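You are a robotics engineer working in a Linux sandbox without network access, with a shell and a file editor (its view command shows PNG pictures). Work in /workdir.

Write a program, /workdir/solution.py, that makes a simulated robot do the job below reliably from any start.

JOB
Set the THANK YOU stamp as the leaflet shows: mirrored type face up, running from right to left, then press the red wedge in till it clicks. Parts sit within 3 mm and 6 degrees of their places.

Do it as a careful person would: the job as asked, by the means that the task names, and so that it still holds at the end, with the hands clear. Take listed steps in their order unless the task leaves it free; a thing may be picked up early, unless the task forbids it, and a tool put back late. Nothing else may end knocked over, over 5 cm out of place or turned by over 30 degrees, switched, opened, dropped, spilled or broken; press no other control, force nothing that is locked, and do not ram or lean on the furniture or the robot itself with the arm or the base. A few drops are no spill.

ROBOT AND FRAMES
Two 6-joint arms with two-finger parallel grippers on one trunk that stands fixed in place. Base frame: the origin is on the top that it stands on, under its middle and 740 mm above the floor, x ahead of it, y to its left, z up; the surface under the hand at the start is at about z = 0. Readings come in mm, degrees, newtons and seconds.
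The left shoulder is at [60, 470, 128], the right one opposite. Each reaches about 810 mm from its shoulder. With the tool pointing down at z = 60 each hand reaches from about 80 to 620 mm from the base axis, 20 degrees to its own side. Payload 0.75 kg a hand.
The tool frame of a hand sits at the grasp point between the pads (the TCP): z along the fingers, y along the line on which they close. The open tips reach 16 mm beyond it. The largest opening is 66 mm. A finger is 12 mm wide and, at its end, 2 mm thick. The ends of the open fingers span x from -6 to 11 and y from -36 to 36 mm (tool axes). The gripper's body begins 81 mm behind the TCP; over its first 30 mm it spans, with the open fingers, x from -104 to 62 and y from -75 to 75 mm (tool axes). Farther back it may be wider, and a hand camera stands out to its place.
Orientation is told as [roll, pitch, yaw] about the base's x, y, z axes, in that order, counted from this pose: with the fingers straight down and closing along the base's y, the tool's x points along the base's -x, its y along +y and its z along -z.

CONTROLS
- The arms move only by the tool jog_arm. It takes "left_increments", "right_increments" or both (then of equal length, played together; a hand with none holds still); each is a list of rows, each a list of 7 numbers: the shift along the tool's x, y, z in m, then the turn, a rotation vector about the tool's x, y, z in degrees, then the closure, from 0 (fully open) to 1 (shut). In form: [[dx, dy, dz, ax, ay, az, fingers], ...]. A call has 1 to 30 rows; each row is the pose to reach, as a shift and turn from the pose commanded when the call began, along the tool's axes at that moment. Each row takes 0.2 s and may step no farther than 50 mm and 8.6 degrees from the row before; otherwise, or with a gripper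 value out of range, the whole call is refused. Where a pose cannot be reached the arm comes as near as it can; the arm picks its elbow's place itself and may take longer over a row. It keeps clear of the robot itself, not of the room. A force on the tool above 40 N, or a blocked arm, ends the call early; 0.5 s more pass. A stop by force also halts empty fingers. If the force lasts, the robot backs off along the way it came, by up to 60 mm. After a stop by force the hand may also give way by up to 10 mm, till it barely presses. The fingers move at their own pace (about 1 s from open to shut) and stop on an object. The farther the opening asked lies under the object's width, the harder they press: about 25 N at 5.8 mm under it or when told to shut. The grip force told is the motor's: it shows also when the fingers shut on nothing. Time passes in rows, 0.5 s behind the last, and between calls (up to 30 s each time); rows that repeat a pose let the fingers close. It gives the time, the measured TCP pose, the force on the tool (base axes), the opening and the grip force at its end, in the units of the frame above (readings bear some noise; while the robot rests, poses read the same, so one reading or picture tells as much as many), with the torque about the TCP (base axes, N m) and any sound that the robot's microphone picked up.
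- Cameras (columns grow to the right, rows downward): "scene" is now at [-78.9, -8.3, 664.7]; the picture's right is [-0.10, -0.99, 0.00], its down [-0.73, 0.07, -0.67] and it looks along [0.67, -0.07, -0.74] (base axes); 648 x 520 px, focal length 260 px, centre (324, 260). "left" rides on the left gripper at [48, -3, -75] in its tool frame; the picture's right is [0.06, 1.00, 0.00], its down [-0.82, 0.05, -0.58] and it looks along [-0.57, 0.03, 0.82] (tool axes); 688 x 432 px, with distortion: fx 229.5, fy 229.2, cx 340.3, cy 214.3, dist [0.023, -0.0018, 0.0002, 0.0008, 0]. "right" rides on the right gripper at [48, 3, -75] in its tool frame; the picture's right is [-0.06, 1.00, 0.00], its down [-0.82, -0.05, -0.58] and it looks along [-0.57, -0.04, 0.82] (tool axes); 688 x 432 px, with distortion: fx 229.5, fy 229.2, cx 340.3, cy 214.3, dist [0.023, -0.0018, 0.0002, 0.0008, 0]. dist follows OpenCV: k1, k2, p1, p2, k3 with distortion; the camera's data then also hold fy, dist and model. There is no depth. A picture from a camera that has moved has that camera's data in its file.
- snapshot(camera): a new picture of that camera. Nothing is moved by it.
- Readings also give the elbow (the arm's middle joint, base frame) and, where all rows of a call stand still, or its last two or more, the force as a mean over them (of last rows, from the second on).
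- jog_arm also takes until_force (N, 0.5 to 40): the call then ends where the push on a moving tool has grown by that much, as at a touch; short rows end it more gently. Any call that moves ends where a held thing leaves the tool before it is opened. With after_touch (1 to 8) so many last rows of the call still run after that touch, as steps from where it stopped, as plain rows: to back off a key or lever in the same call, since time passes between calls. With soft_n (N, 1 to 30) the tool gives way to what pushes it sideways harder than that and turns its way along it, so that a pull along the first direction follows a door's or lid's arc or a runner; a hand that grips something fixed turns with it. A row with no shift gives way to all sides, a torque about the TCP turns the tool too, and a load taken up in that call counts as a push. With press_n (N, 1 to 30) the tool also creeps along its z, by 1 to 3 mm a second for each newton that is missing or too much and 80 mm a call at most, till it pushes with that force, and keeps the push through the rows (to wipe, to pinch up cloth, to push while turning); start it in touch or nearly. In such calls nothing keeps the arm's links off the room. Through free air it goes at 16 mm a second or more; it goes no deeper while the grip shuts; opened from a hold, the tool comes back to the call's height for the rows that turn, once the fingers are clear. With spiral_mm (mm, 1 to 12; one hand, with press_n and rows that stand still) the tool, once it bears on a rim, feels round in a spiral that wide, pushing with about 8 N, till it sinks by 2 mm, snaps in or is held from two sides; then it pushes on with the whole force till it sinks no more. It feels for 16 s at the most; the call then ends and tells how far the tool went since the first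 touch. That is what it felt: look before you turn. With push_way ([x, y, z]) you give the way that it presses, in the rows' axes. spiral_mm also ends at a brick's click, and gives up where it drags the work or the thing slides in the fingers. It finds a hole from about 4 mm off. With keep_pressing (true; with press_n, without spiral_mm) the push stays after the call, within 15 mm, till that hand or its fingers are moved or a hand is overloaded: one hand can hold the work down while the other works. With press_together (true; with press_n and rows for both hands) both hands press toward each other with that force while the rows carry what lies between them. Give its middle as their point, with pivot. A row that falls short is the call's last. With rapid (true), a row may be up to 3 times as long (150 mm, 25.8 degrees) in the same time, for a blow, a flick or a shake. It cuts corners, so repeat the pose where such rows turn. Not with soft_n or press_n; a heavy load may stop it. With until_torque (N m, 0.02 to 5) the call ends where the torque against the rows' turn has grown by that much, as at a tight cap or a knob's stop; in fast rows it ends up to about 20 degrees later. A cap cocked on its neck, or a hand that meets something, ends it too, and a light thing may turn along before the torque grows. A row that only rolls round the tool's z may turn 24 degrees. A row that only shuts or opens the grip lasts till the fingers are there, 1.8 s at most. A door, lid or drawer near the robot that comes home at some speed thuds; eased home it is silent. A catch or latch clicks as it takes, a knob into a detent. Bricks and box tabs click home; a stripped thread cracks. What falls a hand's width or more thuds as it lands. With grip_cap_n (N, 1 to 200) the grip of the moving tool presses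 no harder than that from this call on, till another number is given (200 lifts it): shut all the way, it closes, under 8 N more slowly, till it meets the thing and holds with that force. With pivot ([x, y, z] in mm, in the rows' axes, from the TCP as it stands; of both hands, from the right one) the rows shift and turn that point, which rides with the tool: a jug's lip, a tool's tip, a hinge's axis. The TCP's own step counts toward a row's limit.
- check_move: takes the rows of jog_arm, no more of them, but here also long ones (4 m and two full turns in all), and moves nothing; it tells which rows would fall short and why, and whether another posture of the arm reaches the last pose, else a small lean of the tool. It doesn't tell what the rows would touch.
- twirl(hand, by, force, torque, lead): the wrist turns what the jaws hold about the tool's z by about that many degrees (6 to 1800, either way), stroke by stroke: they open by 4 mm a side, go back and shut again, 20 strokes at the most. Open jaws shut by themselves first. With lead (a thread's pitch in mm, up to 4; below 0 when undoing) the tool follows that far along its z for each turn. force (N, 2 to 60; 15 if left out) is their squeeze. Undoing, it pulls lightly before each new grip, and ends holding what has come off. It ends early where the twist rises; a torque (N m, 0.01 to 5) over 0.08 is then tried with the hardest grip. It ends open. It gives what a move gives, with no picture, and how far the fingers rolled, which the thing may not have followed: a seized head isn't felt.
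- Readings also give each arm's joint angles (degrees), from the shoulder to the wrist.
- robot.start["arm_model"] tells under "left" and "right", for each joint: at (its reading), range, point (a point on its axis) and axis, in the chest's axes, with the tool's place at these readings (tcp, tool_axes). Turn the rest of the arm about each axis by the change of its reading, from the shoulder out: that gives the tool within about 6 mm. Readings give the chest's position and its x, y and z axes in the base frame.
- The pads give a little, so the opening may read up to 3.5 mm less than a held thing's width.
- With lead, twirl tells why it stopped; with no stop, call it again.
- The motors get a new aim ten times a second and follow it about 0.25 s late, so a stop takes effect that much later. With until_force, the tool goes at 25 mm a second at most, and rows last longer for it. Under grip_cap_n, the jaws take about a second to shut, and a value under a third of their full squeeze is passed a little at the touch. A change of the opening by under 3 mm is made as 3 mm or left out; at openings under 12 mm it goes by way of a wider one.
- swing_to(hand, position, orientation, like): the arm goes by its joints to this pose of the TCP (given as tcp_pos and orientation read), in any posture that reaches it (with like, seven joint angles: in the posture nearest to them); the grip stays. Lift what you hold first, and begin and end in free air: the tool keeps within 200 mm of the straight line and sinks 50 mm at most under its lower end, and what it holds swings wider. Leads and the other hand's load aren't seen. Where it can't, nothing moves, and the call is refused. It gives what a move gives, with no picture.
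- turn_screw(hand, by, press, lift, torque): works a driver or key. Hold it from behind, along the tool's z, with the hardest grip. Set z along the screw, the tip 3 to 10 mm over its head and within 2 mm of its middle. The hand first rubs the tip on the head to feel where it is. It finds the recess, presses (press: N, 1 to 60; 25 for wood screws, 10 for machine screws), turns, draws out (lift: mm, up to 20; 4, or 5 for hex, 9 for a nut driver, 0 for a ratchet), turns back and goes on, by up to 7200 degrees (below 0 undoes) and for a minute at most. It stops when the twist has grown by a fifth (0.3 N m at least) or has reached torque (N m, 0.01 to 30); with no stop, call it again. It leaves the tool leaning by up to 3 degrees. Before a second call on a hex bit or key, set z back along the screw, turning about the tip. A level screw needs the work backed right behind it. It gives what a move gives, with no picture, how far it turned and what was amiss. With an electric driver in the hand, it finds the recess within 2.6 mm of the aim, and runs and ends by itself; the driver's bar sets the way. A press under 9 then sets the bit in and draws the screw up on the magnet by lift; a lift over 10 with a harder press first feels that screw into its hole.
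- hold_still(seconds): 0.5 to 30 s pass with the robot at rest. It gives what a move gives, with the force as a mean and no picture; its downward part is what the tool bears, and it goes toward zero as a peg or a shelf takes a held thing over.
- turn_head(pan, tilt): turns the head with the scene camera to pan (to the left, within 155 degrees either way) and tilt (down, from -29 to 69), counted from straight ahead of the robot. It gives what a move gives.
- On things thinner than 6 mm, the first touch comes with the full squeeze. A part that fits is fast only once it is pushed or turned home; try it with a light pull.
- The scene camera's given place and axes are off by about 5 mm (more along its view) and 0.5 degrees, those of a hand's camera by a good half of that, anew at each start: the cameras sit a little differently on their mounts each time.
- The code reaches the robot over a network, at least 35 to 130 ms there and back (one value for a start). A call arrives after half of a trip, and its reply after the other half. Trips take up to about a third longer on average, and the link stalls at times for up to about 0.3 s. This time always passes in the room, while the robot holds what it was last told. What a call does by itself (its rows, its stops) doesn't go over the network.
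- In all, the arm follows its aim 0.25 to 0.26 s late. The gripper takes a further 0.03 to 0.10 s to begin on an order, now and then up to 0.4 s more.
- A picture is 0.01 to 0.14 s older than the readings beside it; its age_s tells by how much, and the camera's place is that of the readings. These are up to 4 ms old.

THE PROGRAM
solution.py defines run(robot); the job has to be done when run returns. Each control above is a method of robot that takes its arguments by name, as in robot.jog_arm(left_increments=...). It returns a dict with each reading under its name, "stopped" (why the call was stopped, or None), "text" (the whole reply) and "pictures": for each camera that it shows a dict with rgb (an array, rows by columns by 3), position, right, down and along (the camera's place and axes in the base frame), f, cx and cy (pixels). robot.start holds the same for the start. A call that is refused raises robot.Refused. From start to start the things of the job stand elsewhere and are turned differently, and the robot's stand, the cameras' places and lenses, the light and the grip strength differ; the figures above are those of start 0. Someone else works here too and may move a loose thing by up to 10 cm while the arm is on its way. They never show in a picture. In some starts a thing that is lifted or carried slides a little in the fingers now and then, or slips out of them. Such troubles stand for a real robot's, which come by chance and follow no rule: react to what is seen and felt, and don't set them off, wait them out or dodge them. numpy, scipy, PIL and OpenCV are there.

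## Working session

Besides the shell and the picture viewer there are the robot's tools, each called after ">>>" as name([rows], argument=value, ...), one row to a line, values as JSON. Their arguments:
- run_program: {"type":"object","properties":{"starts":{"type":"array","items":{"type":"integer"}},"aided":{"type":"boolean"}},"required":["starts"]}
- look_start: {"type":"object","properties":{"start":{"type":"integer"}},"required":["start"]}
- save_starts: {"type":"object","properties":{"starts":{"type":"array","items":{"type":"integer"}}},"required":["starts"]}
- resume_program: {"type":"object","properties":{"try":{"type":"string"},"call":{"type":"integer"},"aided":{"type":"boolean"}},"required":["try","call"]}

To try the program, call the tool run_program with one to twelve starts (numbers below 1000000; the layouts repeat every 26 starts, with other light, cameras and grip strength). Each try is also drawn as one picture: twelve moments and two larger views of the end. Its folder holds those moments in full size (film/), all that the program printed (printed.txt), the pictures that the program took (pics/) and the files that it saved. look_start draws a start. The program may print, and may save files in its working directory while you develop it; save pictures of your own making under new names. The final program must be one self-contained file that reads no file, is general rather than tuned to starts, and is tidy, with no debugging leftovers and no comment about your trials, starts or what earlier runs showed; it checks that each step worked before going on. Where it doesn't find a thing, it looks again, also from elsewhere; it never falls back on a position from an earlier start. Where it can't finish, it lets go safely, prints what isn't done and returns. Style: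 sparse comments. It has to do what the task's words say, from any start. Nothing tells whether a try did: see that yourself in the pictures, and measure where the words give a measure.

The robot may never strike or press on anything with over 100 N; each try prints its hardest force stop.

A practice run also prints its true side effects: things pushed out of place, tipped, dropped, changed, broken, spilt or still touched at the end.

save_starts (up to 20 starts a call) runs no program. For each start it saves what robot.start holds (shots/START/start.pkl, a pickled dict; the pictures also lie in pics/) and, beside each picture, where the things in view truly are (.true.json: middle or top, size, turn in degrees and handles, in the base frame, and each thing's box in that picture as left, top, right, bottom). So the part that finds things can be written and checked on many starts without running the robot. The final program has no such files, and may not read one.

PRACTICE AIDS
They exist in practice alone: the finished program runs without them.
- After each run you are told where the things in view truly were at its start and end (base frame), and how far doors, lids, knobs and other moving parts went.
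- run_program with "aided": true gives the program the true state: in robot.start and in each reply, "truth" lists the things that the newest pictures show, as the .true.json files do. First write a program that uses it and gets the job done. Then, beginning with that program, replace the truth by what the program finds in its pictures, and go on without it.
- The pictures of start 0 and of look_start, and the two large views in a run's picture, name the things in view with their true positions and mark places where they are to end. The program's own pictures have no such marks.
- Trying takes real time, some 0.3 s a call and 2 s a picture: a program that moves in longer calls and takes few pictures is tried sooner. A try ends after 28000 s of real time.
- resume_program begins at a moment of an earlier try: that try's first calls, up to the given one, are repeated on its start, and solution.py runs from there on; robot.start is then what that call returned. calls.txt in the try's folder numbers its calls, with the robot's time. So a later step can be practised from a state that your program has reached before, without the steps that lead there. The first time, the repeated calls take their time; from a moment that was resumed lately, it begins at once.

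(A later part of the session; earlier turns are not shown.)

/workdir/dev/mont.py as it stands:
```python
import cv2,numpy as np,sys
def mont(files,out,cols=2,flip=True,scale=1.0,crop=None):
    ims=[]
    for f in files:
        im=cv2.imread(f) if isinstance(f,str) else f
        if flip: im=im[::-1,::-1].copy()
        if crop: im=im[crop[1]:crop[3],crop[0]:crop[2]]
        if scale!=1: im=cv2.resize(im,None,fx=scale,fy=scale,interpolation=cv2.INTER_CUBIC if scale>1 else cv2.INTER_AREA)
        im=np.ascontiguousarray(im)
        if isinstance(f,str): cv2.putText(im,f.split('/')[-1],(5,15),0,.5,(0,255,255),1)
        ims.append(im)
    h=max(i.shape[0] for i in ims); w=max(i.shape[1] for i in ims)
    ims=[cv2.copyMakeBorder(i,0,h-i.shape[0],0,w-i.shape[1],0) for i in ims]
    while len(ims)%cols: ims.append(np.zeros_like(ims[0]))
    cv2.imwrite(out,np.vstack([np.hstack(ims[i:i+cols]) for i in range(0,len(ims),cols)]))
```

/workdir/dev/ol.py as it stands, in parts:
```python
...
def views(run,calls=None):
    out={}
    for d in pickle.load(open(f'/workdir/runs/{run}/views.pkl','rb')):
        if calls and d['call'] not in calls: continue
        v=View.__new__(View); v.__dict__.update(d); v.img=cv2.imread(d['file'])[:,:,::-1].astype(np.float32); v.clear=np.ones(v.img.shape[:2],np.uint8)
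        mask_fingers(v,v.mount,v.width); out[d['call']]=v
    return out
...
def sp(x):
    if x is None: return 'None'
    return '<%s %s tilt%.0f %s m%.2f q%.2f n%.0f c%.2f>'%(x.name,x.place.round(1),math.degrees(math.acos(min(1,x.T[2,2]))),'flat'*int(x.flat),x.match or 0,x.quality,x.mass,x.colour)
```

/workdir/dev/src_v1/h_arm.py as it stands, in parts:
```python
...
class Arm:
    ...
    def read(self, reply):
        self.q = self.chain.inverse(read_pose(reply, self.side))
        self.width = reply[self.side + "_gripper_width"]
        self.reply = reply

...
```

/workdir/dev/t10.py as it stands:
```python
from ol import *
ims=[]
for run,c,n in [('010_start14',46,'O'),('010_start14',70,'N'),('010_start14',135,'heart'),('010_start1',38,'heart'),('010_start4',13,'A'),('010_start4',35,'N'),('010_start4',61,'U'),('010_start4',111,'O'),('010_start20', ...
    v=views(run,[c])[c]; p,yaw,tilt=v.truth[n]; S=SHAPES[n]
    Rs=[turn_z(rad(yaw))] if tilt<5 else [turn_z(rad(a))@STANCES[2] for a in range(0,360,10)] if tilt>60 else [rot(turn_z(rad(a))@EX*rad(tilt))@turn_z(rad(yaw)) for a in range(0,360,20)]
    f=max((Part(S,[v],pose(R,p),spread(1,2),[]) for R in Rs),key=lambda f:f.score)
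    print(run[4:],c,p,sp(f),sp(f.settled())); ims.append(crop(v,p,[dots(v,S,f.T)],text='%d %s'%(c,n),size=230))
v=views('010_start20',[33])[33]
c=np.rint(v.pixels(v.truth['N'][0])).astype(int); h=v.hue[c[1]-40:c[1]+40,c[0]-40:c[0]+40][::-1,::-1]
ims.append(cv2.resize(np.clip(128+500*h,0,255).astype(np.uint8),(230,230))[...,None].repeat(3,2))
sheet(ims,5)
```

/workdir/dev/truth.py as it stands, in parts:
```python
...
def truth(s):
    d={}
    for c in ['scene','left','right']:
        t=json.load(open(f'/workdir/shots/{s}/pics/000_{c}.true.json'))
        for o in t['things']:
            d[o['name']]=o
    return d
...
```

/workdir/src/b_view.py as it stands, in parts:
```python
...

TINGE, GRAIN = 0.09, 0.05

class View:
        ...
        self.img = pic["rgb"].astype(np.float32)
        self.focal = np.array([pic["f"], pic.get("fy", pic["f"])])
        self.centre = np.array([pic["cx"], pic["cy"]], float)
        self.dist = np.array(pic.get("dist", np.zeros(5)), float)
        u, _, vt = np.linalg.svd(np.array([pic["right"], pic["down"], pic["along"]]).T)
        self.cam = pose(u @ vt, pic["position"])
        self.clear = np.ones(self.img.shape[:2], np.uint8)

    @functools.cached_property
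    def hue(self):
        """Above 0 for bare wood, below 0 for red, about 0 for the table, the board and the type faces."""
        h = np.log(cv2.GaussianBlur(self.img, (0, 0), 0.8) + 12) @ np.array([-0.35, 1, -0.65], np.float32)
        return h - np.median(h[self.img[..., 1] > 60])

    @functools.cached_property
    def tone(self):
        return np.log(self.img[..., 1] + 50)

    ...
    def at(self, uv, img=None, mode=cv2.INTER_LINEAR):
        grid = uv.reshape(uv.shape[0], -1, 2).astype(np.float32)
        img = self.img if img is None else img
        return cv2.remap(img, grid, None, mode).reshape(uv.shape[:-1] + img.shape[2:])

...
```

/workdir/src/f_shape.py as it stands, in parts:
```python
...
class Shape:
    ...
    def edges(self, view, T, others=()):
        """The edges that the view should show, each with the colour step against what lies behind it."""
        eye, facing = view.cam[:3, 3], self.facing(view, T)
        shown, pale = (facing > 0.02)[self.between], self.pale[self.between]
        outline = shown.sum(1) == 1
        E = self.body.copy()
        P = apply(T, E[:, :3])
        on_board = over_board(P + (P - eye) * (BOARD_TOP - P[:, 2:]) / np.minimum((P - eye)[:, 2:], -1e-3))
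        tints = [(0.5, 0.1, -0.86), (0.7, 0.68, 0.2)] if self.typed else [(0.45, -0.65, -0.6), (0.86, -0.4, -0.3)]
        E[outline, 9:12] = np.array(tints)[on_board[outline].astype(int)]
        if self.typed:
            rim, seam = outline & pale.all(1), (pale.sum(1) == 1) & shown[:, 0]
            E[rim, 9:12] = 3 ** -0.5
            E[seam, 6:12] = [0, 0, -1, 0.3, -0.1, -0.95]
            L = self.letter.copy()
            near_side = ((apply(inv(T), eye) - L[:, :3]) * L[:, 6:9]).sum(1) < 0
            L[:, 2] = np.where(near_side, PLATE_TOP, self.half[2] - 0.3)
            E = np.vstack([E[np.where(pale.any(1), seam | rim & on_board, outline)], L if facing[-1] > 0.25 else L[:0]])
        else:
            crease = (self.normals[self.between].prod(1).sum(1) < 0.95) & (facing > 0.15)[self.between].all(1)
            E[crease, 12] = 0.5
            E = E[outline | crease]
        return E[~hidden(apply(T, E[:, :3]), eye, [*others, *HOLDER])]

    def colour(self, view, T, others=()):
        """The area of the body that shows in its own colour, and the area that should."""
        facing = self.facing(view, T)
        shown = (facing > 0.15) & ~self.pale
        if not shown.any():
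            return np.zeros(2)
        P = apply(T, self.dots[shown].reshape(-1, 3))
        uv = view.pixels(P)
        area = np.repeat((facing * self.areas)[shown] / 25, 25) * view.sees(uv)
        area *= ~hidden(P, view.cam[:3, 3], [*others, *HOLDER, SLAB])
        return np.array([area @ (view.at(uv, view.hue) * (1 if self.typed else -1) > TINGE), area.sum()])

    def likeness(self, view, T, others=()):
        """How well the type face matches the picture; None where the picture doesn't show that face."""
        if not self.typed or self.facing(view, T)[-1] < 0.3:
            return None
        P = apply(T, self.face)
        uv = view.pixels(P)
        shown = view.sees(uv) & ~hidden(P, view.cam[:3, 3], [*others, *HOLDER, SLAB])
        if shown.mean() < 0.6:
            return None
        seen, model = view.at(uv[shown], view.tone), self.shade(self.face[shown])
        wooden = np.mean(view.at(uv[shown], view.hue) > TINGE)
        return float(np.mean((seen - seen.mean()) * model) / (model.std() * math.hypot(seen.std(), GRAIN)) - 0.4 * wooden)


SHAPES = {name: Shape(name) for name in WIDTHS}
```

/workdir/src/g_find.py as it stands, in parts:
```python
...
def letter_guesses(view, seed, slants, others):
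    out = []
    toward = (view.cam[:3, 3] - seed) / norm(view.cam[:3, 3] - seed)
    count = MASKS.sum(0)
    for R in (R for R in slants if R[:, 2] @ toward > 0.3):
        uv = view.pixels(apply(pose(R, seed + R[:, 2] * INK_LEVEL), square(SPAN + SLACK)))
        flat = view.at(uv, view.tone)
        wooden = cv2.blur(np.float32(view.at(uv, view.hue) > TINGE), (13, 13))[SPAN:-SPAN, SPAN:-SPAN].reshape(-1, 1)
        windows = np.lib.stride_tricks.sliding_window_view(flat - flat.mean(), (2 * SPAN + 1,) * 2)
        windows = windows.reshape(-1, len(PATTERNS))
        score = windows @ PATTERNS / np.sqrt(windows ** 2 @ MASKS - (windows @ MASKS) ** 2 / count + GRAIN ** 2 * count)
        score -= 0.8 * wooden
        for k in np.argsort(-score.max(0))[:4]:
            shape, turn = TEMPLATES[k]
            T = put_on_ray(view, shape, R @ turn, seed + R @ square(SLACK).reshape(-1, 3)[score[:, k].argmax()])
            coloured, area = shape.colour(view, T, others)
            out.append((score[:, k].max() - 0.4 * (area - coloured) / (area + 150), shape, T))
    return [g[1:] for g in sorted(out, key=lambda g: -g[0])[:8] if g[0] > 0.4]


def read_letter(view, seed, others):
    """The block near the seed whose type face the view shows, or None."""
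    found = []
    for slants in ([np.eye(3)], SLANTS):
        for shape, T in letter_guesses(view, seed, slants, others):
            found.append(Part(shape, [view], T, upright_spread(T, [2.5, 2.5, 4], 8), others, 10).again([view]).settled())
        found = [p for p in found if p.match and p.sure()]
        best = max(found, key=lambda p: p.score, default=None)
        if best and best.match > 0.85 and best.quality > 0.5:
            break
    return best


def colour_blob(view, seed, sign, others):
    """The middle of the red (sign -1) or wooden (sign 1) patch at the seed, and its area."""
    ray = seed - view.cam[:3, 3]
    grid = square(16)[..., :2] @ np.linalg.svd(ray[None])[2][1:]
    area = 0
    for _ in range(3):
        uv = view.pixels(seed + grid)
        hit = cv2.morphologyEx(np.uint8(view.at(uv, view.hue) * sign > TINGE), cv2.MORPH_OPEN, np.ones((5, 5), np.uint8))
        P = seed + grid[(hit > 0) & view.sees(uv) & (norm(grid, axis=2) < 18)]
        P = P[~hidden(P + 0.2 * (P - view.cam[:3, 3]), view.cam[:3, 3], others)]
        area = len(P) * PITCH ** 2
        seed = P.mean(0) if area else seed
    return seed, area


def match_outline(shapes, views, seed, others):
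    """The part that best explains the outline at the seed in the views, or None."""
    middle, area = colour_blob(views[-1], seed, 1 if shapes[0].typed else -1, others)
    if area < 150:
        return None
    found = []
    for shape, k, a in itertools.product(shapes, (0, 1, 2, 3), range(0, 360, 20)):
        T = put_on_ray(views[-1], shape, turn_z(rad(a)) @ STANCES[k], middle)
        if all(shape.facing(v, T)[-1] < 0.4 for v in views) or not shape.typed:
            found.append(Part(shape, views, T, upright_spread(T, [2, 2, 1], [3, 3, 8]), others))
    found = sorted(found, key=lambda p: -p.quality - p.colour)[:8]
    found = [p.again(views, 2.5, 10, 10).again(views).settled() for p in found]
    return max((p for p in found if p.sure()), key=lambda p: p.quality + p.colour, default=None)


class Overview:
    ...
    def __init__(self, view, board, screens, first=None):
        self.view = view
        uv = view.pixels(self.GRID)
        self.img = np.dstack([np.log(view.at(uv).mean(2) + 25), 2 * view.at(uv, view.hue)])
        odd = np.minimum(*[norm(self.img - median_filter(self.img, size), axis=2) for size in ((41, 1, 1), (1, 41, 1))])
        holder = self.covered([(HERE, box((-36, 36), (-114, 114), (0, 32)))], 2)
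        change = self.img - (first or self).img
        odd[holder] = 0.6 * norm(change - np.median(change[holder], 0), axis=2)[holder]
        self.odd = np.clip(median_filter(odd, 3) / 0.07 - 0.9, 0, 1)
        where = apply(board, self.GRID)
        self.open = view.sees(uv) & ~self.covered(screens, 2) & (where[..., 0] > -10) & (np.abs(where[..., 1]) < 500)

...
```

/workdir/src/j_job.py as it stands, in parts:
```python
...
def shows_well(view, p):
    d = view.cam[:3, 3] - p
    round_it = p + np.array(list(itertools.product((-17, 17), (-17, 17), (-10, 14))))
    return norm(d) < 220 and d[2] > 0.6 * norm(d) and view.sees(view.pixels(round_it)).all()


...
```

View /workdir/dev/a.png

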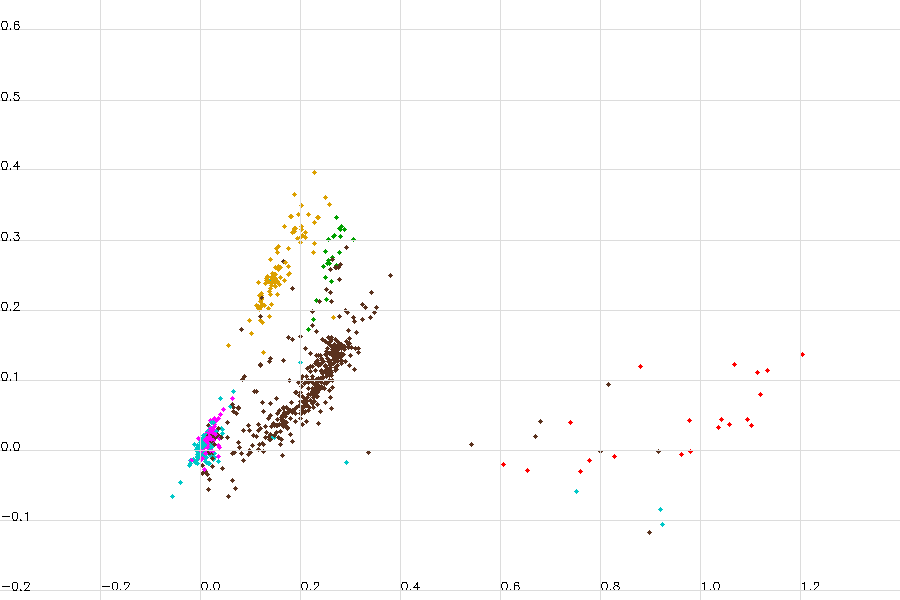

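```bash
cd /workdir; python - <<'E'
s=open('src/b_view.py').read()
a=s.index('        """Above 0 for bare'); b=s.index('    @functools.cached_property\n    def tone')
s=s[:a]+'''        """Above 0 for bare wood, well below 0 for red, 0 for the table and the type faces."""
        h = np.log(cv2.GaussianBlur(self.img, (0, 0), 0.8) + 12) @ np.array([-0.7, 1.7, -1], np.float32)
        green = self.img[..., 1] * (self.img.max(2) < 250)
        return h - np.median(h[green >= np.percentile(green, 75)])

    def coloured(self, uv, wooden):
        return self.at(uv, self.hue) > 0.07 if wooden else self.at(uv, self.hue) < -0.25

'''+s[b:]
s=s.replace('TINGE, GRAIN = 0.09, 0.05','GRAIN = 0.05')
open('src/b_view.py','w').write(s)
s=open('src/f_shape.py').read()
s=s.replace("(view.at(uv, view.hue) * (1 if self.typed else -1) > TINGE)","view.coloured(uv, self.typed)").replace("np.mean(view.at(uv[shown], view.hue) > TINGE)","view.coloured(uv[shown], True).mean()")
open('src/f_shape.py','w').write(s)
s=open('src/g_find.py').read()
s=s.replace("np.float32(view.at(uv, view.hue) > TINGE)","np.float32(view.coloured(uv, True))").replace("np.uint8(view.at(uv, view.hue) * sign > TINGE)","np.uint8(view.coloured(uv, wooden))")
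s=s.replace("def colour_blob(view, seed, sign, others):","def colour_blob(view, seed, wooden, others):").replace("the red (sign -1) or wooden (sign 1) patch","the wooden or else red patch").replace("1 if shapes[0].typed else -1","shapes[0].typed").replace("2 * view.at(uv, view.hue)","1.2 * view.at(uv, view.hue)")
open('src/g_find.py','w').write(s)
E
cd dev; export OMP_NUM_THREADS=1; (python t9.py 010_start14 010_start1 011_start13 > o1.txt & python t9.py 010_start4 010_start20 011_start7 > o2.txt; wait); cat o1.txt o2.txt | cut -c1-200; python t10.py | cut -c1-110
```

```text
start14 18 T lie [-107.   173.     7.5] [-108.  299.  129.] <T [-106.8  172.6    7.5] tilt90 flat m0.72 q0.52 n42 c1.00>
start14 23 T lie [-107.   173.     7.5] [-237.  172.  128.] <T [-106.5  172.8    7.5] tilt90 flat m0.88 q0.50 n41 c1.00>
start14 25 T lie [-107.   173.     7.5] [-197.  278.  130.] <T [-106.7  172.9    7.5] tilt90 flat m0.78 q0.54 n38 c1.00>
start14 46 O lie [142. 218.  12.] [252. 284. 127.] <O [142.2 218.4  12. ] tilt90 flat m0.85 q0.46 n48 c1.00>
start14 70 O lie [142. 218.  12.] [205. 331. 129.] <O [142.1 218.3  12. ] tilt90 flat m0.83 q0.47 n49 c1.00>
start14 99 O lie [142. 218.  12.] [203. 329. 127.] <O [142.2 218.4  12. ] tilt90 flat m0.81 q0.48 n49 c1.00>
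start14 135 O lie [142. 218.  12.] [247. 280. 148.] <O [142.1 218.4  12. ] tilt90 flat m0.87 q0.44 n46 c1.00>
start13 78 heart up [ 27.  169.   20.5] [ 47.  86. 131.] <heart [ 26.2 184.8  19.3] tilt2  m0.90 q0.62 n65 c1.00>
up 86 [85.  1. 82.] min [0.74 0.35 0.88 0.04] p10 [0.83 0.42 1.   0.13] med [0.94 0.56 1.   0.41] max [0.98 0.81 1.   5.59]
lie 23 [7. 0. 7.] min [0.72 0.44 1.   0.33] p10 [0.75 0.45 1.   0.34] med [0.83 0.48 1.   0.44] max [0.88 0.54 1.   0.56]
lean 2 [2. 0. 0.] min [0.93 0.45 1.   0.74] p10 [0.93 0.46 1.   0.9 ] med [0.94 0.49 1.   1.53] max [0.95 0.54 1.   2.33]
31.068681478500366
start4 111 O up [ 88.  344.   12.5] [ 67. 245. 201.] None
start4 141 T lie [ 65.  -52.   15.5] [ 70. -17. 168.] <H [ 65.7 -27.1  20.5] tilt0 flat m0.96 q0.86 n79 c1.00>
start4 156 T lie [ 65.  -52.   15.5] [ 120. -160.  129.] <T [ 65.6 -51.   15.5] tilt90 flat m0.83 q0.56 n56 c1.00>
start4 158 T lie [ 65.  -52.   15.5] [ -45. -118.  128.] <T [ 65.7 -51.4  15.5] tilt90 flat m0.80 q0.60 n60 c1.00>
start20 59 H up [ -11.4 -273.3   20.5] [ -47. -266.  155.] <K [ -30.8 -257.3   20.5] tilt0 flat m0.96 q0.71 n68 c1.00>
start20 88 H up [-53.9 -68.7  20.5] [ -54. -133.  145.] <T [-55.  -84.3  22.5] tilt28  m0.90 q0.61 n57 c1.00>
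start20 112 H up [ 66.6 -24.7  20.5] [  67. -112.  128.] <T [ 65.1 -43.8  22.2] tilt17  m0.79 q0.35 n35 c1.00>
start7 30 T up [ 70.  341.   12.5] [ 25. 403. 181.] <L [ 76.9 340.   17.5] tilt27  m0.86 q0.73 n23 c1.00>
up 93 [88.  4. 86.] min [0.77 0.32 0.84 0.05] p10 [0.85 0.45 0.94 0.22] med [0.94 0.61 1.   0.53] max [0.97 0.86 1.   5.17]
lean 7 [7. 0. 0.] min [0.93 0.46 0.95 0.46] p10 [0.93 0.48 0.97 0.52] med [0.94 0.52 1.   0.79] max [0.95 0.64 1.   4.98]
lie 11 [2. 1. 2.] min [0.8  0.56 1.   0.94] p10 [0.8  0.57 1.   0.95] med [0.81 0.58 1.   1.02] max [0.83 0.6  1.   1.11]
27.01862072944641
start14 46 [142. 218.  12.] <O [142.1 218.1  11.8] tilt90  m0.85 q0.45 n47 c1.00> <O [142.2 218.3  12. ] tilt9
start14 70 [141.  285.   12.5] <N [141.4 285.6  12.8] tilt1  m0.90 q0.45 n48 c1.00> <N [141.3 285.3  12.5] til
start14 135 [145.  168.   12.5] <heart [145.1 168.1  12.3] tilt0  m0.92 q0.45 n38 c1.00> <heart [145.2 168.3  
start1 38 [130.  285.   12.5] <heart [130.4 285.3  12.5] tilt1  m0.96 q0.38 n32 c1.00> <heart [130.6 285.6  12
start4 13 [ -52.  -169.    20.5] <A [ -51.9 -169.1   20.3] tilt1  m0.83 q0.48 n55 c1.00> <A [ -52.1 -169.4   2
start4 35 [-28.  332.   12.5] <N [-27.6 332.2  12.8] tilt1  m0.91 q0.49 n53 c1.00> <N [-27.7 332.2  12.5] tilt
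start4 61 [ -56.  -265.    20.5] <U [ -55.6 -265.8   19.5] tilt0  m0.92 q0.59 n71 c0.99> <U [ -55.7 -266.4   2
start4 111 [ 88.  344.   12.5] <O [ 87.  343.9  12.5] tilt0  m0.97 q0.57 n59 c0.41> <O [ 86.9 343.9  12.5] til
start20 33 [ 36.1 359.4  12.5] <N [ 35.8 359.8  12.7] tilt0  m0.93 q0.56 n60 c1.00> <N [ 35.8 359.8  12.5] til
start20 160 [  22.2 -330.6   12.5] <A [  22.7 -330.7   12.7] tilt0  m0.97 q0.57 n45 c0.91> <A [  22.8 -330.7  
start7 28 [  1.  313.   12.5] <N [  1.  313.2  12.3] tilt1  m0.83 q0.43 n53 c0.99> <N [  0.9 313.6  12.5] tilt
start7 30 [ 70.  341.   12.5] <T [ 70.3 341.3  12.5] tilt0  m0.94 q0.43 n35 c1.00> <T [ 70.4 341.3  12.5] tilt
start7 100 [ 78.  311.   12.5] <T [ 77.3 312.3  12.4] tilt1  m0.96 q0.60 n47 c0.92> <T [ 77.2 312.6  12.5] til
start4 111 [123.  256.   16.5] <Y [122.6 255.8  16.3] tilt22  m0.96 q0.46 n38 c1.00> <Y [122.6 255.8  16.3] ti
```

```bash
cd /workdir/dev; sed -i 's/best = max(found, key=lambda p: p.score, default=None)/best = max(found, key=lambda p: p.score + p.mass \/ 80, default=None)/' ../src/g_find.py; cat > t12.py <<'E'
from ol import *
V=views('010_start14')
for n,ref,sets in (('T',23,[(13,16),(13,21),(16,21),(13,16,21),(112,),(13,)]),('O',46,[(36,39),(36,41),(36,44),(39,49),(39,41,44),(36,68),(36,)])):
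    p=V[ref].truth[n][0]; true=read_letter(V[ref],p,[])
    for s in sets:
        t=time.time(); r=match_outline([SHAPES[k] for k in ('T','O')],[V[c] for c in s],p+[3,-3,0],[])
        print(n,s,sp(r),r and 'face off %.0f'%np.degrees(np.arccos(r.T[:3,2]@true.T[:3,2])),'%.1fs'%(time.time()-t))
for run in ('010_start14','010_start1','010_start4','010_start20','011_start7','011_start13'):
    V=views(run); vs=[v for v in V.values() if v.placed and not v.load and v.truth.get('wedge') and shows_well(v,v.truth['wedge'][0])][:3]
    for s in ([0],[1],[0,1],[1,2]):
        if max(s)>=len(vs): continue
        p=vs[s[0]].truth['wedge'][0]; r=match_outline([SHAPES['wedge']],[vs[i] for i in s],p+[3,-3,0],[])
        print(run[4:],[vs[i].call for i in s],p,sp(r),r and 'top az %.0f'%np.degrees(np.arctan2(r.T[1,2],r.T[0,2])))
E
OMP_NUM_THREADS=1 python t12.py
```

```text
T (13, 16) <T [-106.6  173.5    7.5] tilt90 flat m0.00 q0.42 n36 c1.00> face off 0 0.6s
T (13, 21) None None 0.6s
T (16, 21) <T [-106.6  173.4    7.5] tilt90 flat m0.00 q0.41 n40 c1.00> face off 1 0.5s
T (13, 16, 21) None None 0.7s
T (112,) <T [-105.8  170.6   10.1] tilt171  m0.00 q0.42 n21 c1.00> face off 96 0.4s
T (13,) None None 0.4s
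O (36, 39) None None 0.6s
O (36, 41) None None 0.6s
O (36, 44) None None 0.6s
O (39, 49) <O [142.7 218.4  12. ] tilt90 flat m0.00 q0.43 n46 c0.99> face off 0 0.5s
O (39, 41, 44) None None 0.6s
O (36, 68) None None 0.7s
O (36,) None None 0.4s
start14 [52] [ -24. -179.   15.] <wedge [ -23.8 -179.4   15. ] tilt90 flat m0.00 q0.62 n35 c1.00> top az -159
start14 [56] [ -24. -179.   15.] <wedge [ -23.3 -179.2   15. ] tilt90 flat m0.00 q0.62 n36 c1.00> top az -159
start14 [52, 56] [ -24. -179.   15.] <wedge [ -23.6 -179.3   15. ] tilt90 flat m0.00 q0.55 n63 c1.00> top az -159
start14 [56, 58] [ -24. -179.   15.] <wedge [ -23.4 -179.2   15. ] tilt90 flat m0.00 q0.48 n58 c1.00> top az -159
start1 [11] [ -50. -219.   15.] <wedge [ -50.2 -218.8   15. ] tilt90 flat m0.00 q0.62 n39 c1.00> top az -36
start1 [13] [ -50. -219.   15.] <wedge [ -50.3 -218.9   15. ] tilt90 flat m0.00 q0.48 n31 c0.98> top az -36
start1 [11, 13] [ -50. -219.   15.] <wedge [ -50.2 -218.8   15. ] tilt90 flat m0.00 q0.55 n70 c0.99> top az -36
start4 [15] [  -3. -325.    7.] <wedge [  -3.4 -325.9    7. ] tilt90 flat m0.00 q0.69 n44 c0.93> top az 70
start4 [17] [  -3. -325.    7.] <wedge [  -1.7 -325.3    5.2] tilt91  m0.00 q0.76 n47 c1.00> top az 69
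start4 [15, 17] [  -3. -325.    7.] <wedge [  -3.3 -325.9    7. ] tilt90 flat m0.00 q0.65 n82 c0.96> top az 70
start4 [17, 63] [  -3. -325.    7.] <wedge [  -3.1 -326.1    7. ] tilt90 flat m0.00 q0.67 n81 c1.00> top az 70
start20 [11] [  21.7 -270.4   15. ] <wedge [  21.  -270.9   15. ] tilt90 flat m0.00 q0.72 n40 c1.00> top az -25
start20 [53] [  63.2 -244.2   15. ] <wedge [  63.5 -244.1   15. ] tilt90 flat m0.00 q0.73 n37 c1.00> top az -22
start20 [11, 53] [  21.7 -270.4   15. ] None None
start20 [53, 56] [  63.2 -244.2   15. ] <wedge [  63.3 -244.4   15. ] tilt90 flat m0.00 q0.54 n61 c1.00> top az -22
start7 [7] [ -40. -154.   15.] <wedge [ -39.4 -154.    15. ] tilt90 flat m0.00 q0.60 n37 c1.00> top az -118
start7 [11] [ -40. -154.   15.] <wedge [ -39.2 -153.7   15. ] tilt90 flat m0.00 q0.78 n40 c1.00> top az -118
start7 [7, 11] [ -40. -154.   15.] <wedge [ -39.3 -153.8   15. ] tilt90 flat m0.00 q0.65 n73 c1.00> top az -118
start7 [11, 14] [ -40. -154.   15.] <wedge [ -39.3 -153.8   15. ] tilt90 flat m0.00 q0.59 n66 c1.00> top az -118
start13 [32] [   1. -218.   15.] <wedge [   1.7 -218.6   15. ] tilt90 flat m0.00 q0.80 n41 c1.00> top az 117
start13 [35] [   1. -218.   15.] <wedge [   1.3 -218.4   15. ] tilt90 flat m0.00 q0.74 n45 c1.00> top az 118
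start13 [32, 35] [   1. -218.   15.] <wedge [   1.5 -218.5   15. ] tilt90 flat m0.00 q0.72 n81 c1.00> top az 117
start13 [35, 71] [   1. -218.   15.] None None
```

```bash
cd /workdir/dev; sed -i 's/tints = \[(0.5, 0.1, -0.86), (0.7/tints = [(1.15, 0.3, -1.6), (0.7/; s/E\[seam, 6:12\] = \[0, 0, -1, 0.3, -0.1, -0.95\]/E[seam, 6:12] = [0, 0, -1, 1.0, 0.25, -1.5]/' ../src/f_shape.py; export OMP_NUM_THREADS=1; python t12.py | head -13; (python t9.py 010_start14 010_start1 011_start13 > o1.txt & python t9.py 010_start4 010_start20 011_start7 > o2.txt; wait); cat o1.txt o2.txt | grep -v ' lie \[' | cut -c1-200
```

```text
T (13, 16) <T [-106.8  173.4    7.5] tilt90 flat m0.00 q0.62 n53 c1.00> face off 1 0.6s
T (13, 21) <T [-106.6  173.4    7.5] tilt90 flat m0.00 q0.60 n52 c1.00> face off 1 0.5s
T (16, 21) <T [-106.8  173.5    7.5] tilt90 flat m0.00 q0.56 n55 c1.00> face off 0 0.4s
T (13, 16, 21) <T [-106.7  173.4    7.5] tilt90 flat m0.00 q0.58 n79 c1.00> face off 1 0.6s
T (112,) <T [-103.9  171.7    8.8] tilt173  m0.00 q0.67 n33 c1.00> face off 96 0.4s
T (13,) <O [-105.5  171.2    9.4] tilt170  m0.00 q0.79 n27 c1.00> face off 100 0.4s
O (36, 39) <O [142.5 218.3  12. ] tilt90 flat m0.00 q0.55 n58 c0.98> face off 1 0.6s
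O (36, 41) <O [142.5 218.4  12. ] tilt90 flat m0.00 q0.53 n56 c1.00> face off 1 0.6s
O (36, 44) <O [142.5 218.3  12. ] tilt90 flat m0.00 q0.49 n52 c1.00> face off 0 0.6s
O (39, 49) <O [142.7 218.4  12. ] tilt90 flat m0.00 q0.59 n63 c0.99> face off 0 0.5s
O (39, 41, 44) <O [142.4 218.4  12. ] tilt90 flat m0.00 q0.52 n83 c0.99> face off 1 0.6s
O (36, 68) <O [142.5 218.4  12. ] tilt90 flat m0.00 q0.54 n57 c1.00> face off 1 0.6s
O (36,) <T [139.7 216.1   8.5] tilt98  m0.00 q0.44 n22 c0.96> face off 8 0.4s
start13 78 heart up [ 27.  169.   20.5] [ 47.  86. 131.] <heart [ 26.2 184.9  19.2] tilt2  m0.90 q0.65 n68 c1.00>
up 86 [85.  1. 82.] min [0.74 0.36 0.88 0.05] p10 [0.83 0.46 1.   0.15] med [0.94 0.59 1.   0.4 ] max [0.98 0.8  1.   3.67]
lie 23 [6. 0. 6.] min [0.78 0.54 1.   0.22] p10 [0.79 0.54 1.   0.29] med [0.84 0.61 1.   0.38] max [0.88 0.65 1.   0.78]
lean 2 [2. 0. 0.] min [0.92 0.61 1.   0.16] p10 [0.92 0.61 1.   0.28] med [0.94 0.62 1.   0.76] max [0.95 0.62 1.   1.35]
23.804053783416748
start20 88 H up [-53.9 -68.7  20.5] [ -54. -133.  145.] <T [-55.  -84.3  22.2] tilt28  m0.91 q0.61 n57 c1.00>
start20 112 H up [ 66.6 -24.7  20.5] [  67. -112.  128.] <T [ 64.7 -43.7  23.4] tilt21  m0.78 q0.33 n33 c1.00>
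up 93 [91.  2. 88.] min [0.75 0.3  0.48 0.05] p10 [0.85 0.47 0.93 0.22] med [0.94 0.62 1.   0.51] max [0.97 0.86 1.   3.98]
lean 7 [7. 0. 0.] min [0.93 0.55 0.91 0.21] p10 [0.93 0.55 0.96 0.44] med [0.94 0.61 1.   0.73] max [0.96 0.7  1.   5.61]
lie 11 [2. 1. 2.] min [0.79 0.58 1.   1.08] p10 [0.79 0.59 1.   1.11] med [0.81 0.6  1.   1.25] max [0.82 0.61 1.   1.42]
21.964975357055664
```

```bash
cd /workdir && wc -l src/*.py dev/tail.py && cat build.sh && cat src/a_geom.py src/b_view.py src/c_finger.py
```

```text
  106 src/a_geom.py
  173 src/b_view.py
   39 src/c_finger.py
  104 src/d_board.py
  108 src/e_kin.py
  141 src/f_shape.py
  193 src/g_find.py
  193 src/h_arm.py
  161 src/i_plan.py
  368 src/j_job.py
   80 dev/tail.py
 1666 total
#!/bin/bash
# usage: build.sh [final | extra.py]
cd /workdir
if [ "$1" = final ]; then cat src/*.py > solution.py; else cat src/*.py dev/tail.py $1 > solution.py; fi
python -c "exec(open('solution.py').read(), {'__name__':'x'})" && wc -l solution.py
import functools
import itertools
import math
from dataclasses import dataclass, replace

import cv2
import numpy as np
from scipy.ndimage import maximum_filter, median_filter
from scipy.spatial.transform import Rotation

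EX, EY, EZ = np.eye(3)
DOWN = np.diag([-1.0, 1.0, -1.0])
rad = np.radians
norm = np.linalg.norm


# Geometry (mm, radians)

def rot(v):
    return cv2.Rodrigues(np.asarray(v, float))[0]


def turn_y(a):
    c, s = math.cos(a), math.sin(a)
    return np.array([[c, 0, s], [0, 1, 0], [-s, 0, c]])


def turn_z(a):
    c, s = math.cos(a), math.sin(a)
    return np.array([[c, -s, 0], [s, c, 0], [0, 0, 1]])


def rotvec(R):
    return Rotation.from_matrix(R[:3, :3]).as_rotvec()


def pose(R=np.eye(3), p=(0, 0, 0)):
    T = np.eye(4)
    T[:3, :3], T[:3, 3] = R, p
    return T


def inv(T):
    return pose(T[:3, :3].T, -T[:3, :3].T @ T[:3, 3])


def apply(T, X):
    return np.asarray(X, float) @ T[:3, :3].T + T[:3, 3]


def shifted(T, d):
    return pose(T[:3, :3], T[:3, 3] + d)


def screw(twist):
    v, w = twist[:3], twist[3:]
    return pose(rot(w), v + np.cross(w, v) / 2 + np.cross(w, np.cross(w, v)) / 6)


def twists_in(T, B):
    """Twists (columns of B, about the origin of T's parent frame) in the frame T."""
    R = T[:3, :3].T
    return np.vstack([R @ (B[:3] + np.cross(B[3:].T, T[:3, 3]).T), R @ B[3:]])


def spread(shift, degrees):
    return np.diag(np.r_[np.ones(3) * shift, np.ones(3) * rad(degrees)])


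def gap(A, B):
    return np.r_[A[:3, 3] - B[:3, 3], rotvec(A[:3, :3] @ B[:3, :3].T)]


def box(x, y, z):
    return np.array([sorted(x), sorted(y), sorted(z)], float).T


def hidden(P, eye, boxes):
    """Which of the points P a box (pose, corners) hides from the eye."""
    out = np.zeros(len(P), bool)
    for T, (lo, hi) in boxes:
        back = inv(T)
        p = apply(back, P)
        d = apply(back, eye) - p + 1e-9
        a, b = (lo + 0.3 - p) / d, (hi - 0.3 - p) / d
        near, far = np.minimum(a, b).max(1), np.maximum(a, b).min(1)
        out |= (near < far) & (far > 0) & (near < 1)
    return out



class Solids:
    def __init__(self, boxes):
        self.turns = np.array([T[:3, :3] for T, _ in boxes])
        self.middles = np.array([apply(T, corners.mean(0)) for T, corners in boxes])
        self.halves = np.array([(hi - lo) / 2 for _, (lo, hi) in boxes])

    def apart(self, P, which=slice(None)):
        out = np.abs((P - self.middles[which, None]) @ self.turns[which]) - self.halves[which, None]
        return norm(np.maximum(out, 0), axis=2) + np.minimum(out.max(2), 0)

    def distance(self, P, reach=20):
        """Each point's distance from the nearest box (below 0 inside it), exact up to reach."""
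        middle = P.mean(0)
        near = self.apart(middle[None])[:, 0] < norm(P - middle, axis=1).max() + reach
        return self.apart(P, near).min(0, initial=reach)

# Pictures and the fitting of edge models to them

GRAIN = 0.05


class View:
    def __init__(self, pic):
        self.img = pic["rgb"].astype(np.float32)
        self.focal = np.array([pic["f"], pic.get("fy", pic["f"])])
        self.centre = np.array([pic["cx"], pic["cy"]], float)
        self.dist = np.array(pic.get("dist", np.zeros(5)), float)
        u, _, vt = np.linalg.svd(np.array([pic["right"], pic["down"], pic["along"]]).T)
        self.cam = pose(u @ vt, pic["position"])
        self.clear = np.ones(self.img.shape[:2], np.uint8)

    def hue(self):
        """Above 0 for bare wood, well below 0 for red, 0 for the table and the type faces."""
        h = np.log(cv2.GaussianBlur(self.img, (0, 0), 0.8) + 12) @ np.array([-0.7, 1.7, -1], np.float32)
        green = self.img[..., 1] * (self.img.max(2) < 250)
        return h - np.median(h[green >= np.percentile(green, 75)])

    def coloured(self, uv, wooden):
        return self.at(uv, self.hue) > 0.07 if wooden else self.at(uv, self.hue) < -0.25

    def tone(self):
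        return np.log(self.img[..., 1] + 50)

    def project(self, X):
        depth = np.maximum(X[..., 2], 1.0)
        x, y = np.clip(X[..., 0] / depth, -2.5, 2.5), np.clip(X[..., 1] / depth, -2.5, 2.5)
        k1, k2, p1, p2, k3 = self.dist
        r = x * x + y * y
        f = 1 + np.minimum(r, 4) * (k1 + np.minimum(r, 4) * (k2 + np.minimum(r, 4) * k3))
        xy = [x * f + 2 * p1 * x * y + p2 * (r + 2 * x * x), y * f + 2 * p2 * x * y + p1 * (r + 2 * y * y)]
        return np.stack(xy, -1) * self.focal + self.centre

    def pixels(self, X):
        return self.project(apply(inv(self.cam), X))

    def on_level(self, uv, z):
        K = np.array([[self.focal[0], 0, self.centre[0]], [0, self.focal[1], self.centre[1]], [0, 0, 1]])
        xy = cv2.undistortPoints(np.array(uv, float).reshape(-1, 1, 2), K, self.dist)[:, 0]
        d = np.c_[xy, np.ones(len(xy))] @ self.cam[:3, :3].T
        return self.cam[:3, 3] + d * (z - self.cam[2, 3]) / np.minimum(d[:, 2:], -1e-3)

    def at(self, uv, img=None, mode=cv2.INTER_LINEAR):
        grid = uv.reshape(uv.shape[0], -1, 2).astype(np.float32)
        img = self.img if img is None else img
        return cv2.remap(img, grid, None, mode).reshape(uv.shape[:-1] + img.shape[2:])

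    def sees(self, uv):
        return self.at(uv, self.clear, cv2.INTER_NEAREST) > 0


def edge(a, b, inward, tint, step, weight=1.0):
    """Samples of an edge: point, direction, way into its face, colour step into the face, weight."""
    a, b = np.array(a, float), np.array(b, float)
    n = max(1, round(norm(b - a) / step))
    rest = np.r_[(b - a) / norm(b - a), inward, np.array(tint) / max(norm(tint), 1e-9), weight]
    return np.c_[a + np.outer((np.arange(n) + 0.5) / n, b - a), np.tile(rest, (n, 1))]


def frame(x, y, z, tint, step, weight=1.0, sides=range(4), hole=False):
    """Edges of a level rectangle; its sides count from y[0] by way of x[1]."""
    c = np.array([(x[0], y[0], z), (x[1], y[0], z), (x[1], y[1], z), (x[0], y[1], z)], float)
    out = []
    for i in sides:
        a, b, inward = c[i], c[(i + 1) % 4], (c[i - 1] - c[i]) * (-1 if hole else 1)
        out.append(edge(a, b, inward / norm(inward), tint, step, weight))
    return np.vstack(out)


class Profiles:
    """The colour steps across a model's edges, and how the edges move with a twist of the model."""
    STEP = 0.5

    def __init__(self, views, edges_of, T, reach):
        k = int(reach / self.STEP)
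        self.offsets = np.arange(-k, k + 1) * self.STEP
        rows = [self.sample(v, edges_of(v, T), inv(v.cam) @ T, k) for v in views]
        rows = [r for r in rows if r]
        self.count = sum(len(r[0]) for r in rows)
        if rows:
            self.edges, self.seen, self.raw, self.strength, self.jacobian = map(np.concatenate, zip(*rows))
            self.weight = self.edges[:, 12]

    def sample(self, view, E, T, k):
        X = apply(T, E[:, :3])
        uv = view.project(X)
        keep = (X[:, 2] > 15) & view.sees(uv) if len(E) else np.zeros(0, bool)
        if not keep.any():
            return None
        E, X, uv = E[keep], X[keep], uv[keep]
        along = view.project(X + 0.1 * E[:, 3:6] @ T[:3, :3].T) - uv
        inward = view.project(X + 0.1 * E[:, 6:9] @ T[:3, :3].T) - uv
        along /= norm(along, axis=1, keepdims=True) + 1e-9
        n = along[:, ::-1] * [1, -1]
        n *= np.where((n * inward).sum(1) < 0, -1, 1)[:, None]
        line = uv[:, None] + n[:, None] * (np.arange(-k - 2, k + 3) * self.STEP)[:, None]
        colour = sum(view.at(line + along[:, None] * d) for d in (-1, 0, 1)) / 3
        seen = view.sees(line)
        seen = seen[:, 4:] & seen[:, :-4]
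        step = colour[:, 4:] - colour[:, :-4]
        level = 6 + 0.9 * colour.mean(2).max(1, keepdims=True) ** 0.5
        signed = (step * E[:, None, 9:12]).sum(2)
        raw = np.where(E[:, 9:12].any(1)[:, None], signed, norm(step, axis=2)) * seen
        g = n * view.focal / X[:, 2:]
        g = np.c_[g, -(g * X[:, :2]).sum(1) / X[:, 2]] @ T[:3, :3]
        return E, seen, raw, np.maximum(raw, 0) ** 2 / (raw ** 2 + level ** 2), np.c_[g, np.cross(E[:, :3], g)]

    def score(self, shifts, blur):
        soft = cv2.dilate(self.strength, np.ones((1, 2 * int(blur) + 1), np.uint8))
        soft = cv2.GaussianBlur(soft, (0, 1), blur / self.STEP) if blur else soft
        soft = np.pad(soft * self.weight[:, None], ((0, 0), (1, 1)))
        i = np.clip(np.rint((shifts - self.offsets[0]) / self.STEP).astype(int) + 1, 0, soft.shape[1] - 1)
        return soft[np.arange(self.count), i].sum(-1)

    def peaks(self, shifts, window):
        inner = self.raw[:, 1:-1]
        top = (inner >= self.raw[:, :-2]) & (inner >= self.raw[:, 2:]) & self.seen[:, :-2] & self.seen[:, 2:]
        near = np.exp(-0.5 * ((self.offsets[1:-1] - shifts[:, None]) / window) ** 2)
        value = top * np.sqrt(np.maximum(inner, 0)) * self.strength[:, 1:-1] * near
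        row, i = np.arange(self.count), value.argmax(1) + 1
        a, b, c = self.raw[row, i - 1], self.raw[row, i], self.raw[row, i + 1]
        where = self.offsets[i] + self.STEP * np.clip(0.5 * (a - c) / np.minimum(a - 2 * b + c, -1e-6), -1, 1)
        return where, self.strength[row, i] * (value.max(1) > 0)

    def settle(self, B, z0, dz, windows):
        J = self.jacobian @ B
        for window in windows:
            where, strength = self.peaks(J @ dz, window)
            for _ in range(2):
                w = self.weight * strength / (1 + ((where - J @ dz) / (0.6 * window)) ** 2) ** 2 / max(window, 1) ** 2
                info = J.T @ (J * w[:, None])
                dz = np.linalg.solve(info + np.eye(len(dz)), J.T @ (w * where) - z0)
        support = strength / (1 + ((where - J @ dz) / 0.9) ** 2) ** 2
        return dz, info, support


class Fit:
    """Pose of a model in some views: the guess moved by the twists B @ z, z being unit normal."""

    def __init__(self, views, edges_of, guess, B, search=0):
        self.T, self.z, self.info = guess, np.zeros(B.shape[1]), np.zeros((B.shape[1],) * 2)
        rounds = [(search, None)] * bool(search) + [(6, (3, 2, 1.5)), (3.5, (1.3, 1, 1))]
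        for reach, windows in rounds:
            p = Profiles(views, edges_of, self.T, reach)
            if p.count < 6:
                self.quality = self.mass = 0.0
                return
            if windows is None:
                self.z = self.search(p, B)
            else:
                dz, self.info, support = p.settle(B, self.z, 0 * self.z, windows)
                self.z = self.z + dz
                self.mass = float(support @ p.weight)
                self.quality = self.mass / p.weight.sum()
            self.T = guess @ screw(B @ self.z)

    @staticmethod
    def search(p, B):
        rng = np.random.default_rng(0)
        J = p.jacobian @ B
        Z = rng.normal(0, 1.1, (2500, B.shape[1]))
        for blur, scale in ((3.0, 0.2), (2.0, 0.0)):
            best = Z[np.argsort(0.5 * (Z ** 2).sum(1) - p.score(Z @ J.T, blur))[:40]]
            Z = np.repeat(best, 40, 0) + rng.normal(0, scale, (1600, B.shape[1]))
        ends = np.array([p.settle(B, 0 * z, z, (4, 2.5, 1.5))[0] for z in [0 * best[0], *best[:24:3]]])
        return ends[np.argmax(p.score(ends @ J.T, 0.6) - 0.5 * (ends ** 2).sum(1))]



# The gripper as its own camera sees it (tool frame)

TIP = np.array([4.5, 0.0, 16.0])
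DARK, LIGHT, ANY = (-1, -1, -1), (1, 1, 1), (0, 0, 0)
WOOD, RED = (0.75, 0.65, -0.05), (0.3, -0.7, -0.55)


def finger_edges(opening):
    out = []
    h = opening / 2
    for s in (-1, 1):
        for a, b, inward, step in (((8.1, h - 0.73, 14.2), (1.2, h - 0.73, 14.2), (0, 1, -0.3), 1.2),
                                   ((-0.9, h - 0.56, 12.5), (-20.9, h + 4.83, -43.8), (0.3, 1, 0), 2),
                                   ((9.86, h + 1.07, 12.7), (15.75, h + 13.8, -16.8), (-1, 0, -0.3), 1.6),
                                   ((26.45, h + 17, -45), (26.45, h + 23, -45), (-1, 0, -1), 0.8)):
            out.append(edge(*np.array([a, b, inward]) * [1, s, 1], DARK, step))
    return np.vstack(out)


def mask_fingers(view, mount, opening):
    blade = [(9.6, -0.7, 14.2), (-0.3, -0.7, 14.2), (9.6, 0.5, 14.2), (-25, 5.5, -55), (-19, 6, -68),
             (18, 6, -52), (19, 21.5, -34), (13, 24, -52)]
    slide = [(x, y, z) for x, z in ((26.5, -45), (26, -55), (20, -68), (-4, -68), (-4, -47)) for y in (4.5, 25.5)]
    cover = np.zeros_like(view.clear)
    for s in (-1, 1):
        for part in (blade, slide):
            uv = view.project(apply(inv(mount), (np.array(part) + [0, opening / 2, 0]) * [1, s, 1]))
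            cv2.fillConvexPoly(cover, cv2.convexHull(np.rint(uv).astype(np.int32)), 1)
    view.clear = 1 - cv2.dilate(cover, np.ones((5, 5), np.uint8))


def find_mount(views, opening, told):
    """The hand camera's pose in the tool frame, from views of the fingers."""
    for view in views:
        view.cam = told
    fit = Fit(views, lambda v, T: finger_edges(opening), np.eye(4), twists_in(inv(told), spread([3, 3, 4], 0.25)), 40)
    return inv(fit.T) @ told if fit.quality > 0.25 else told
```

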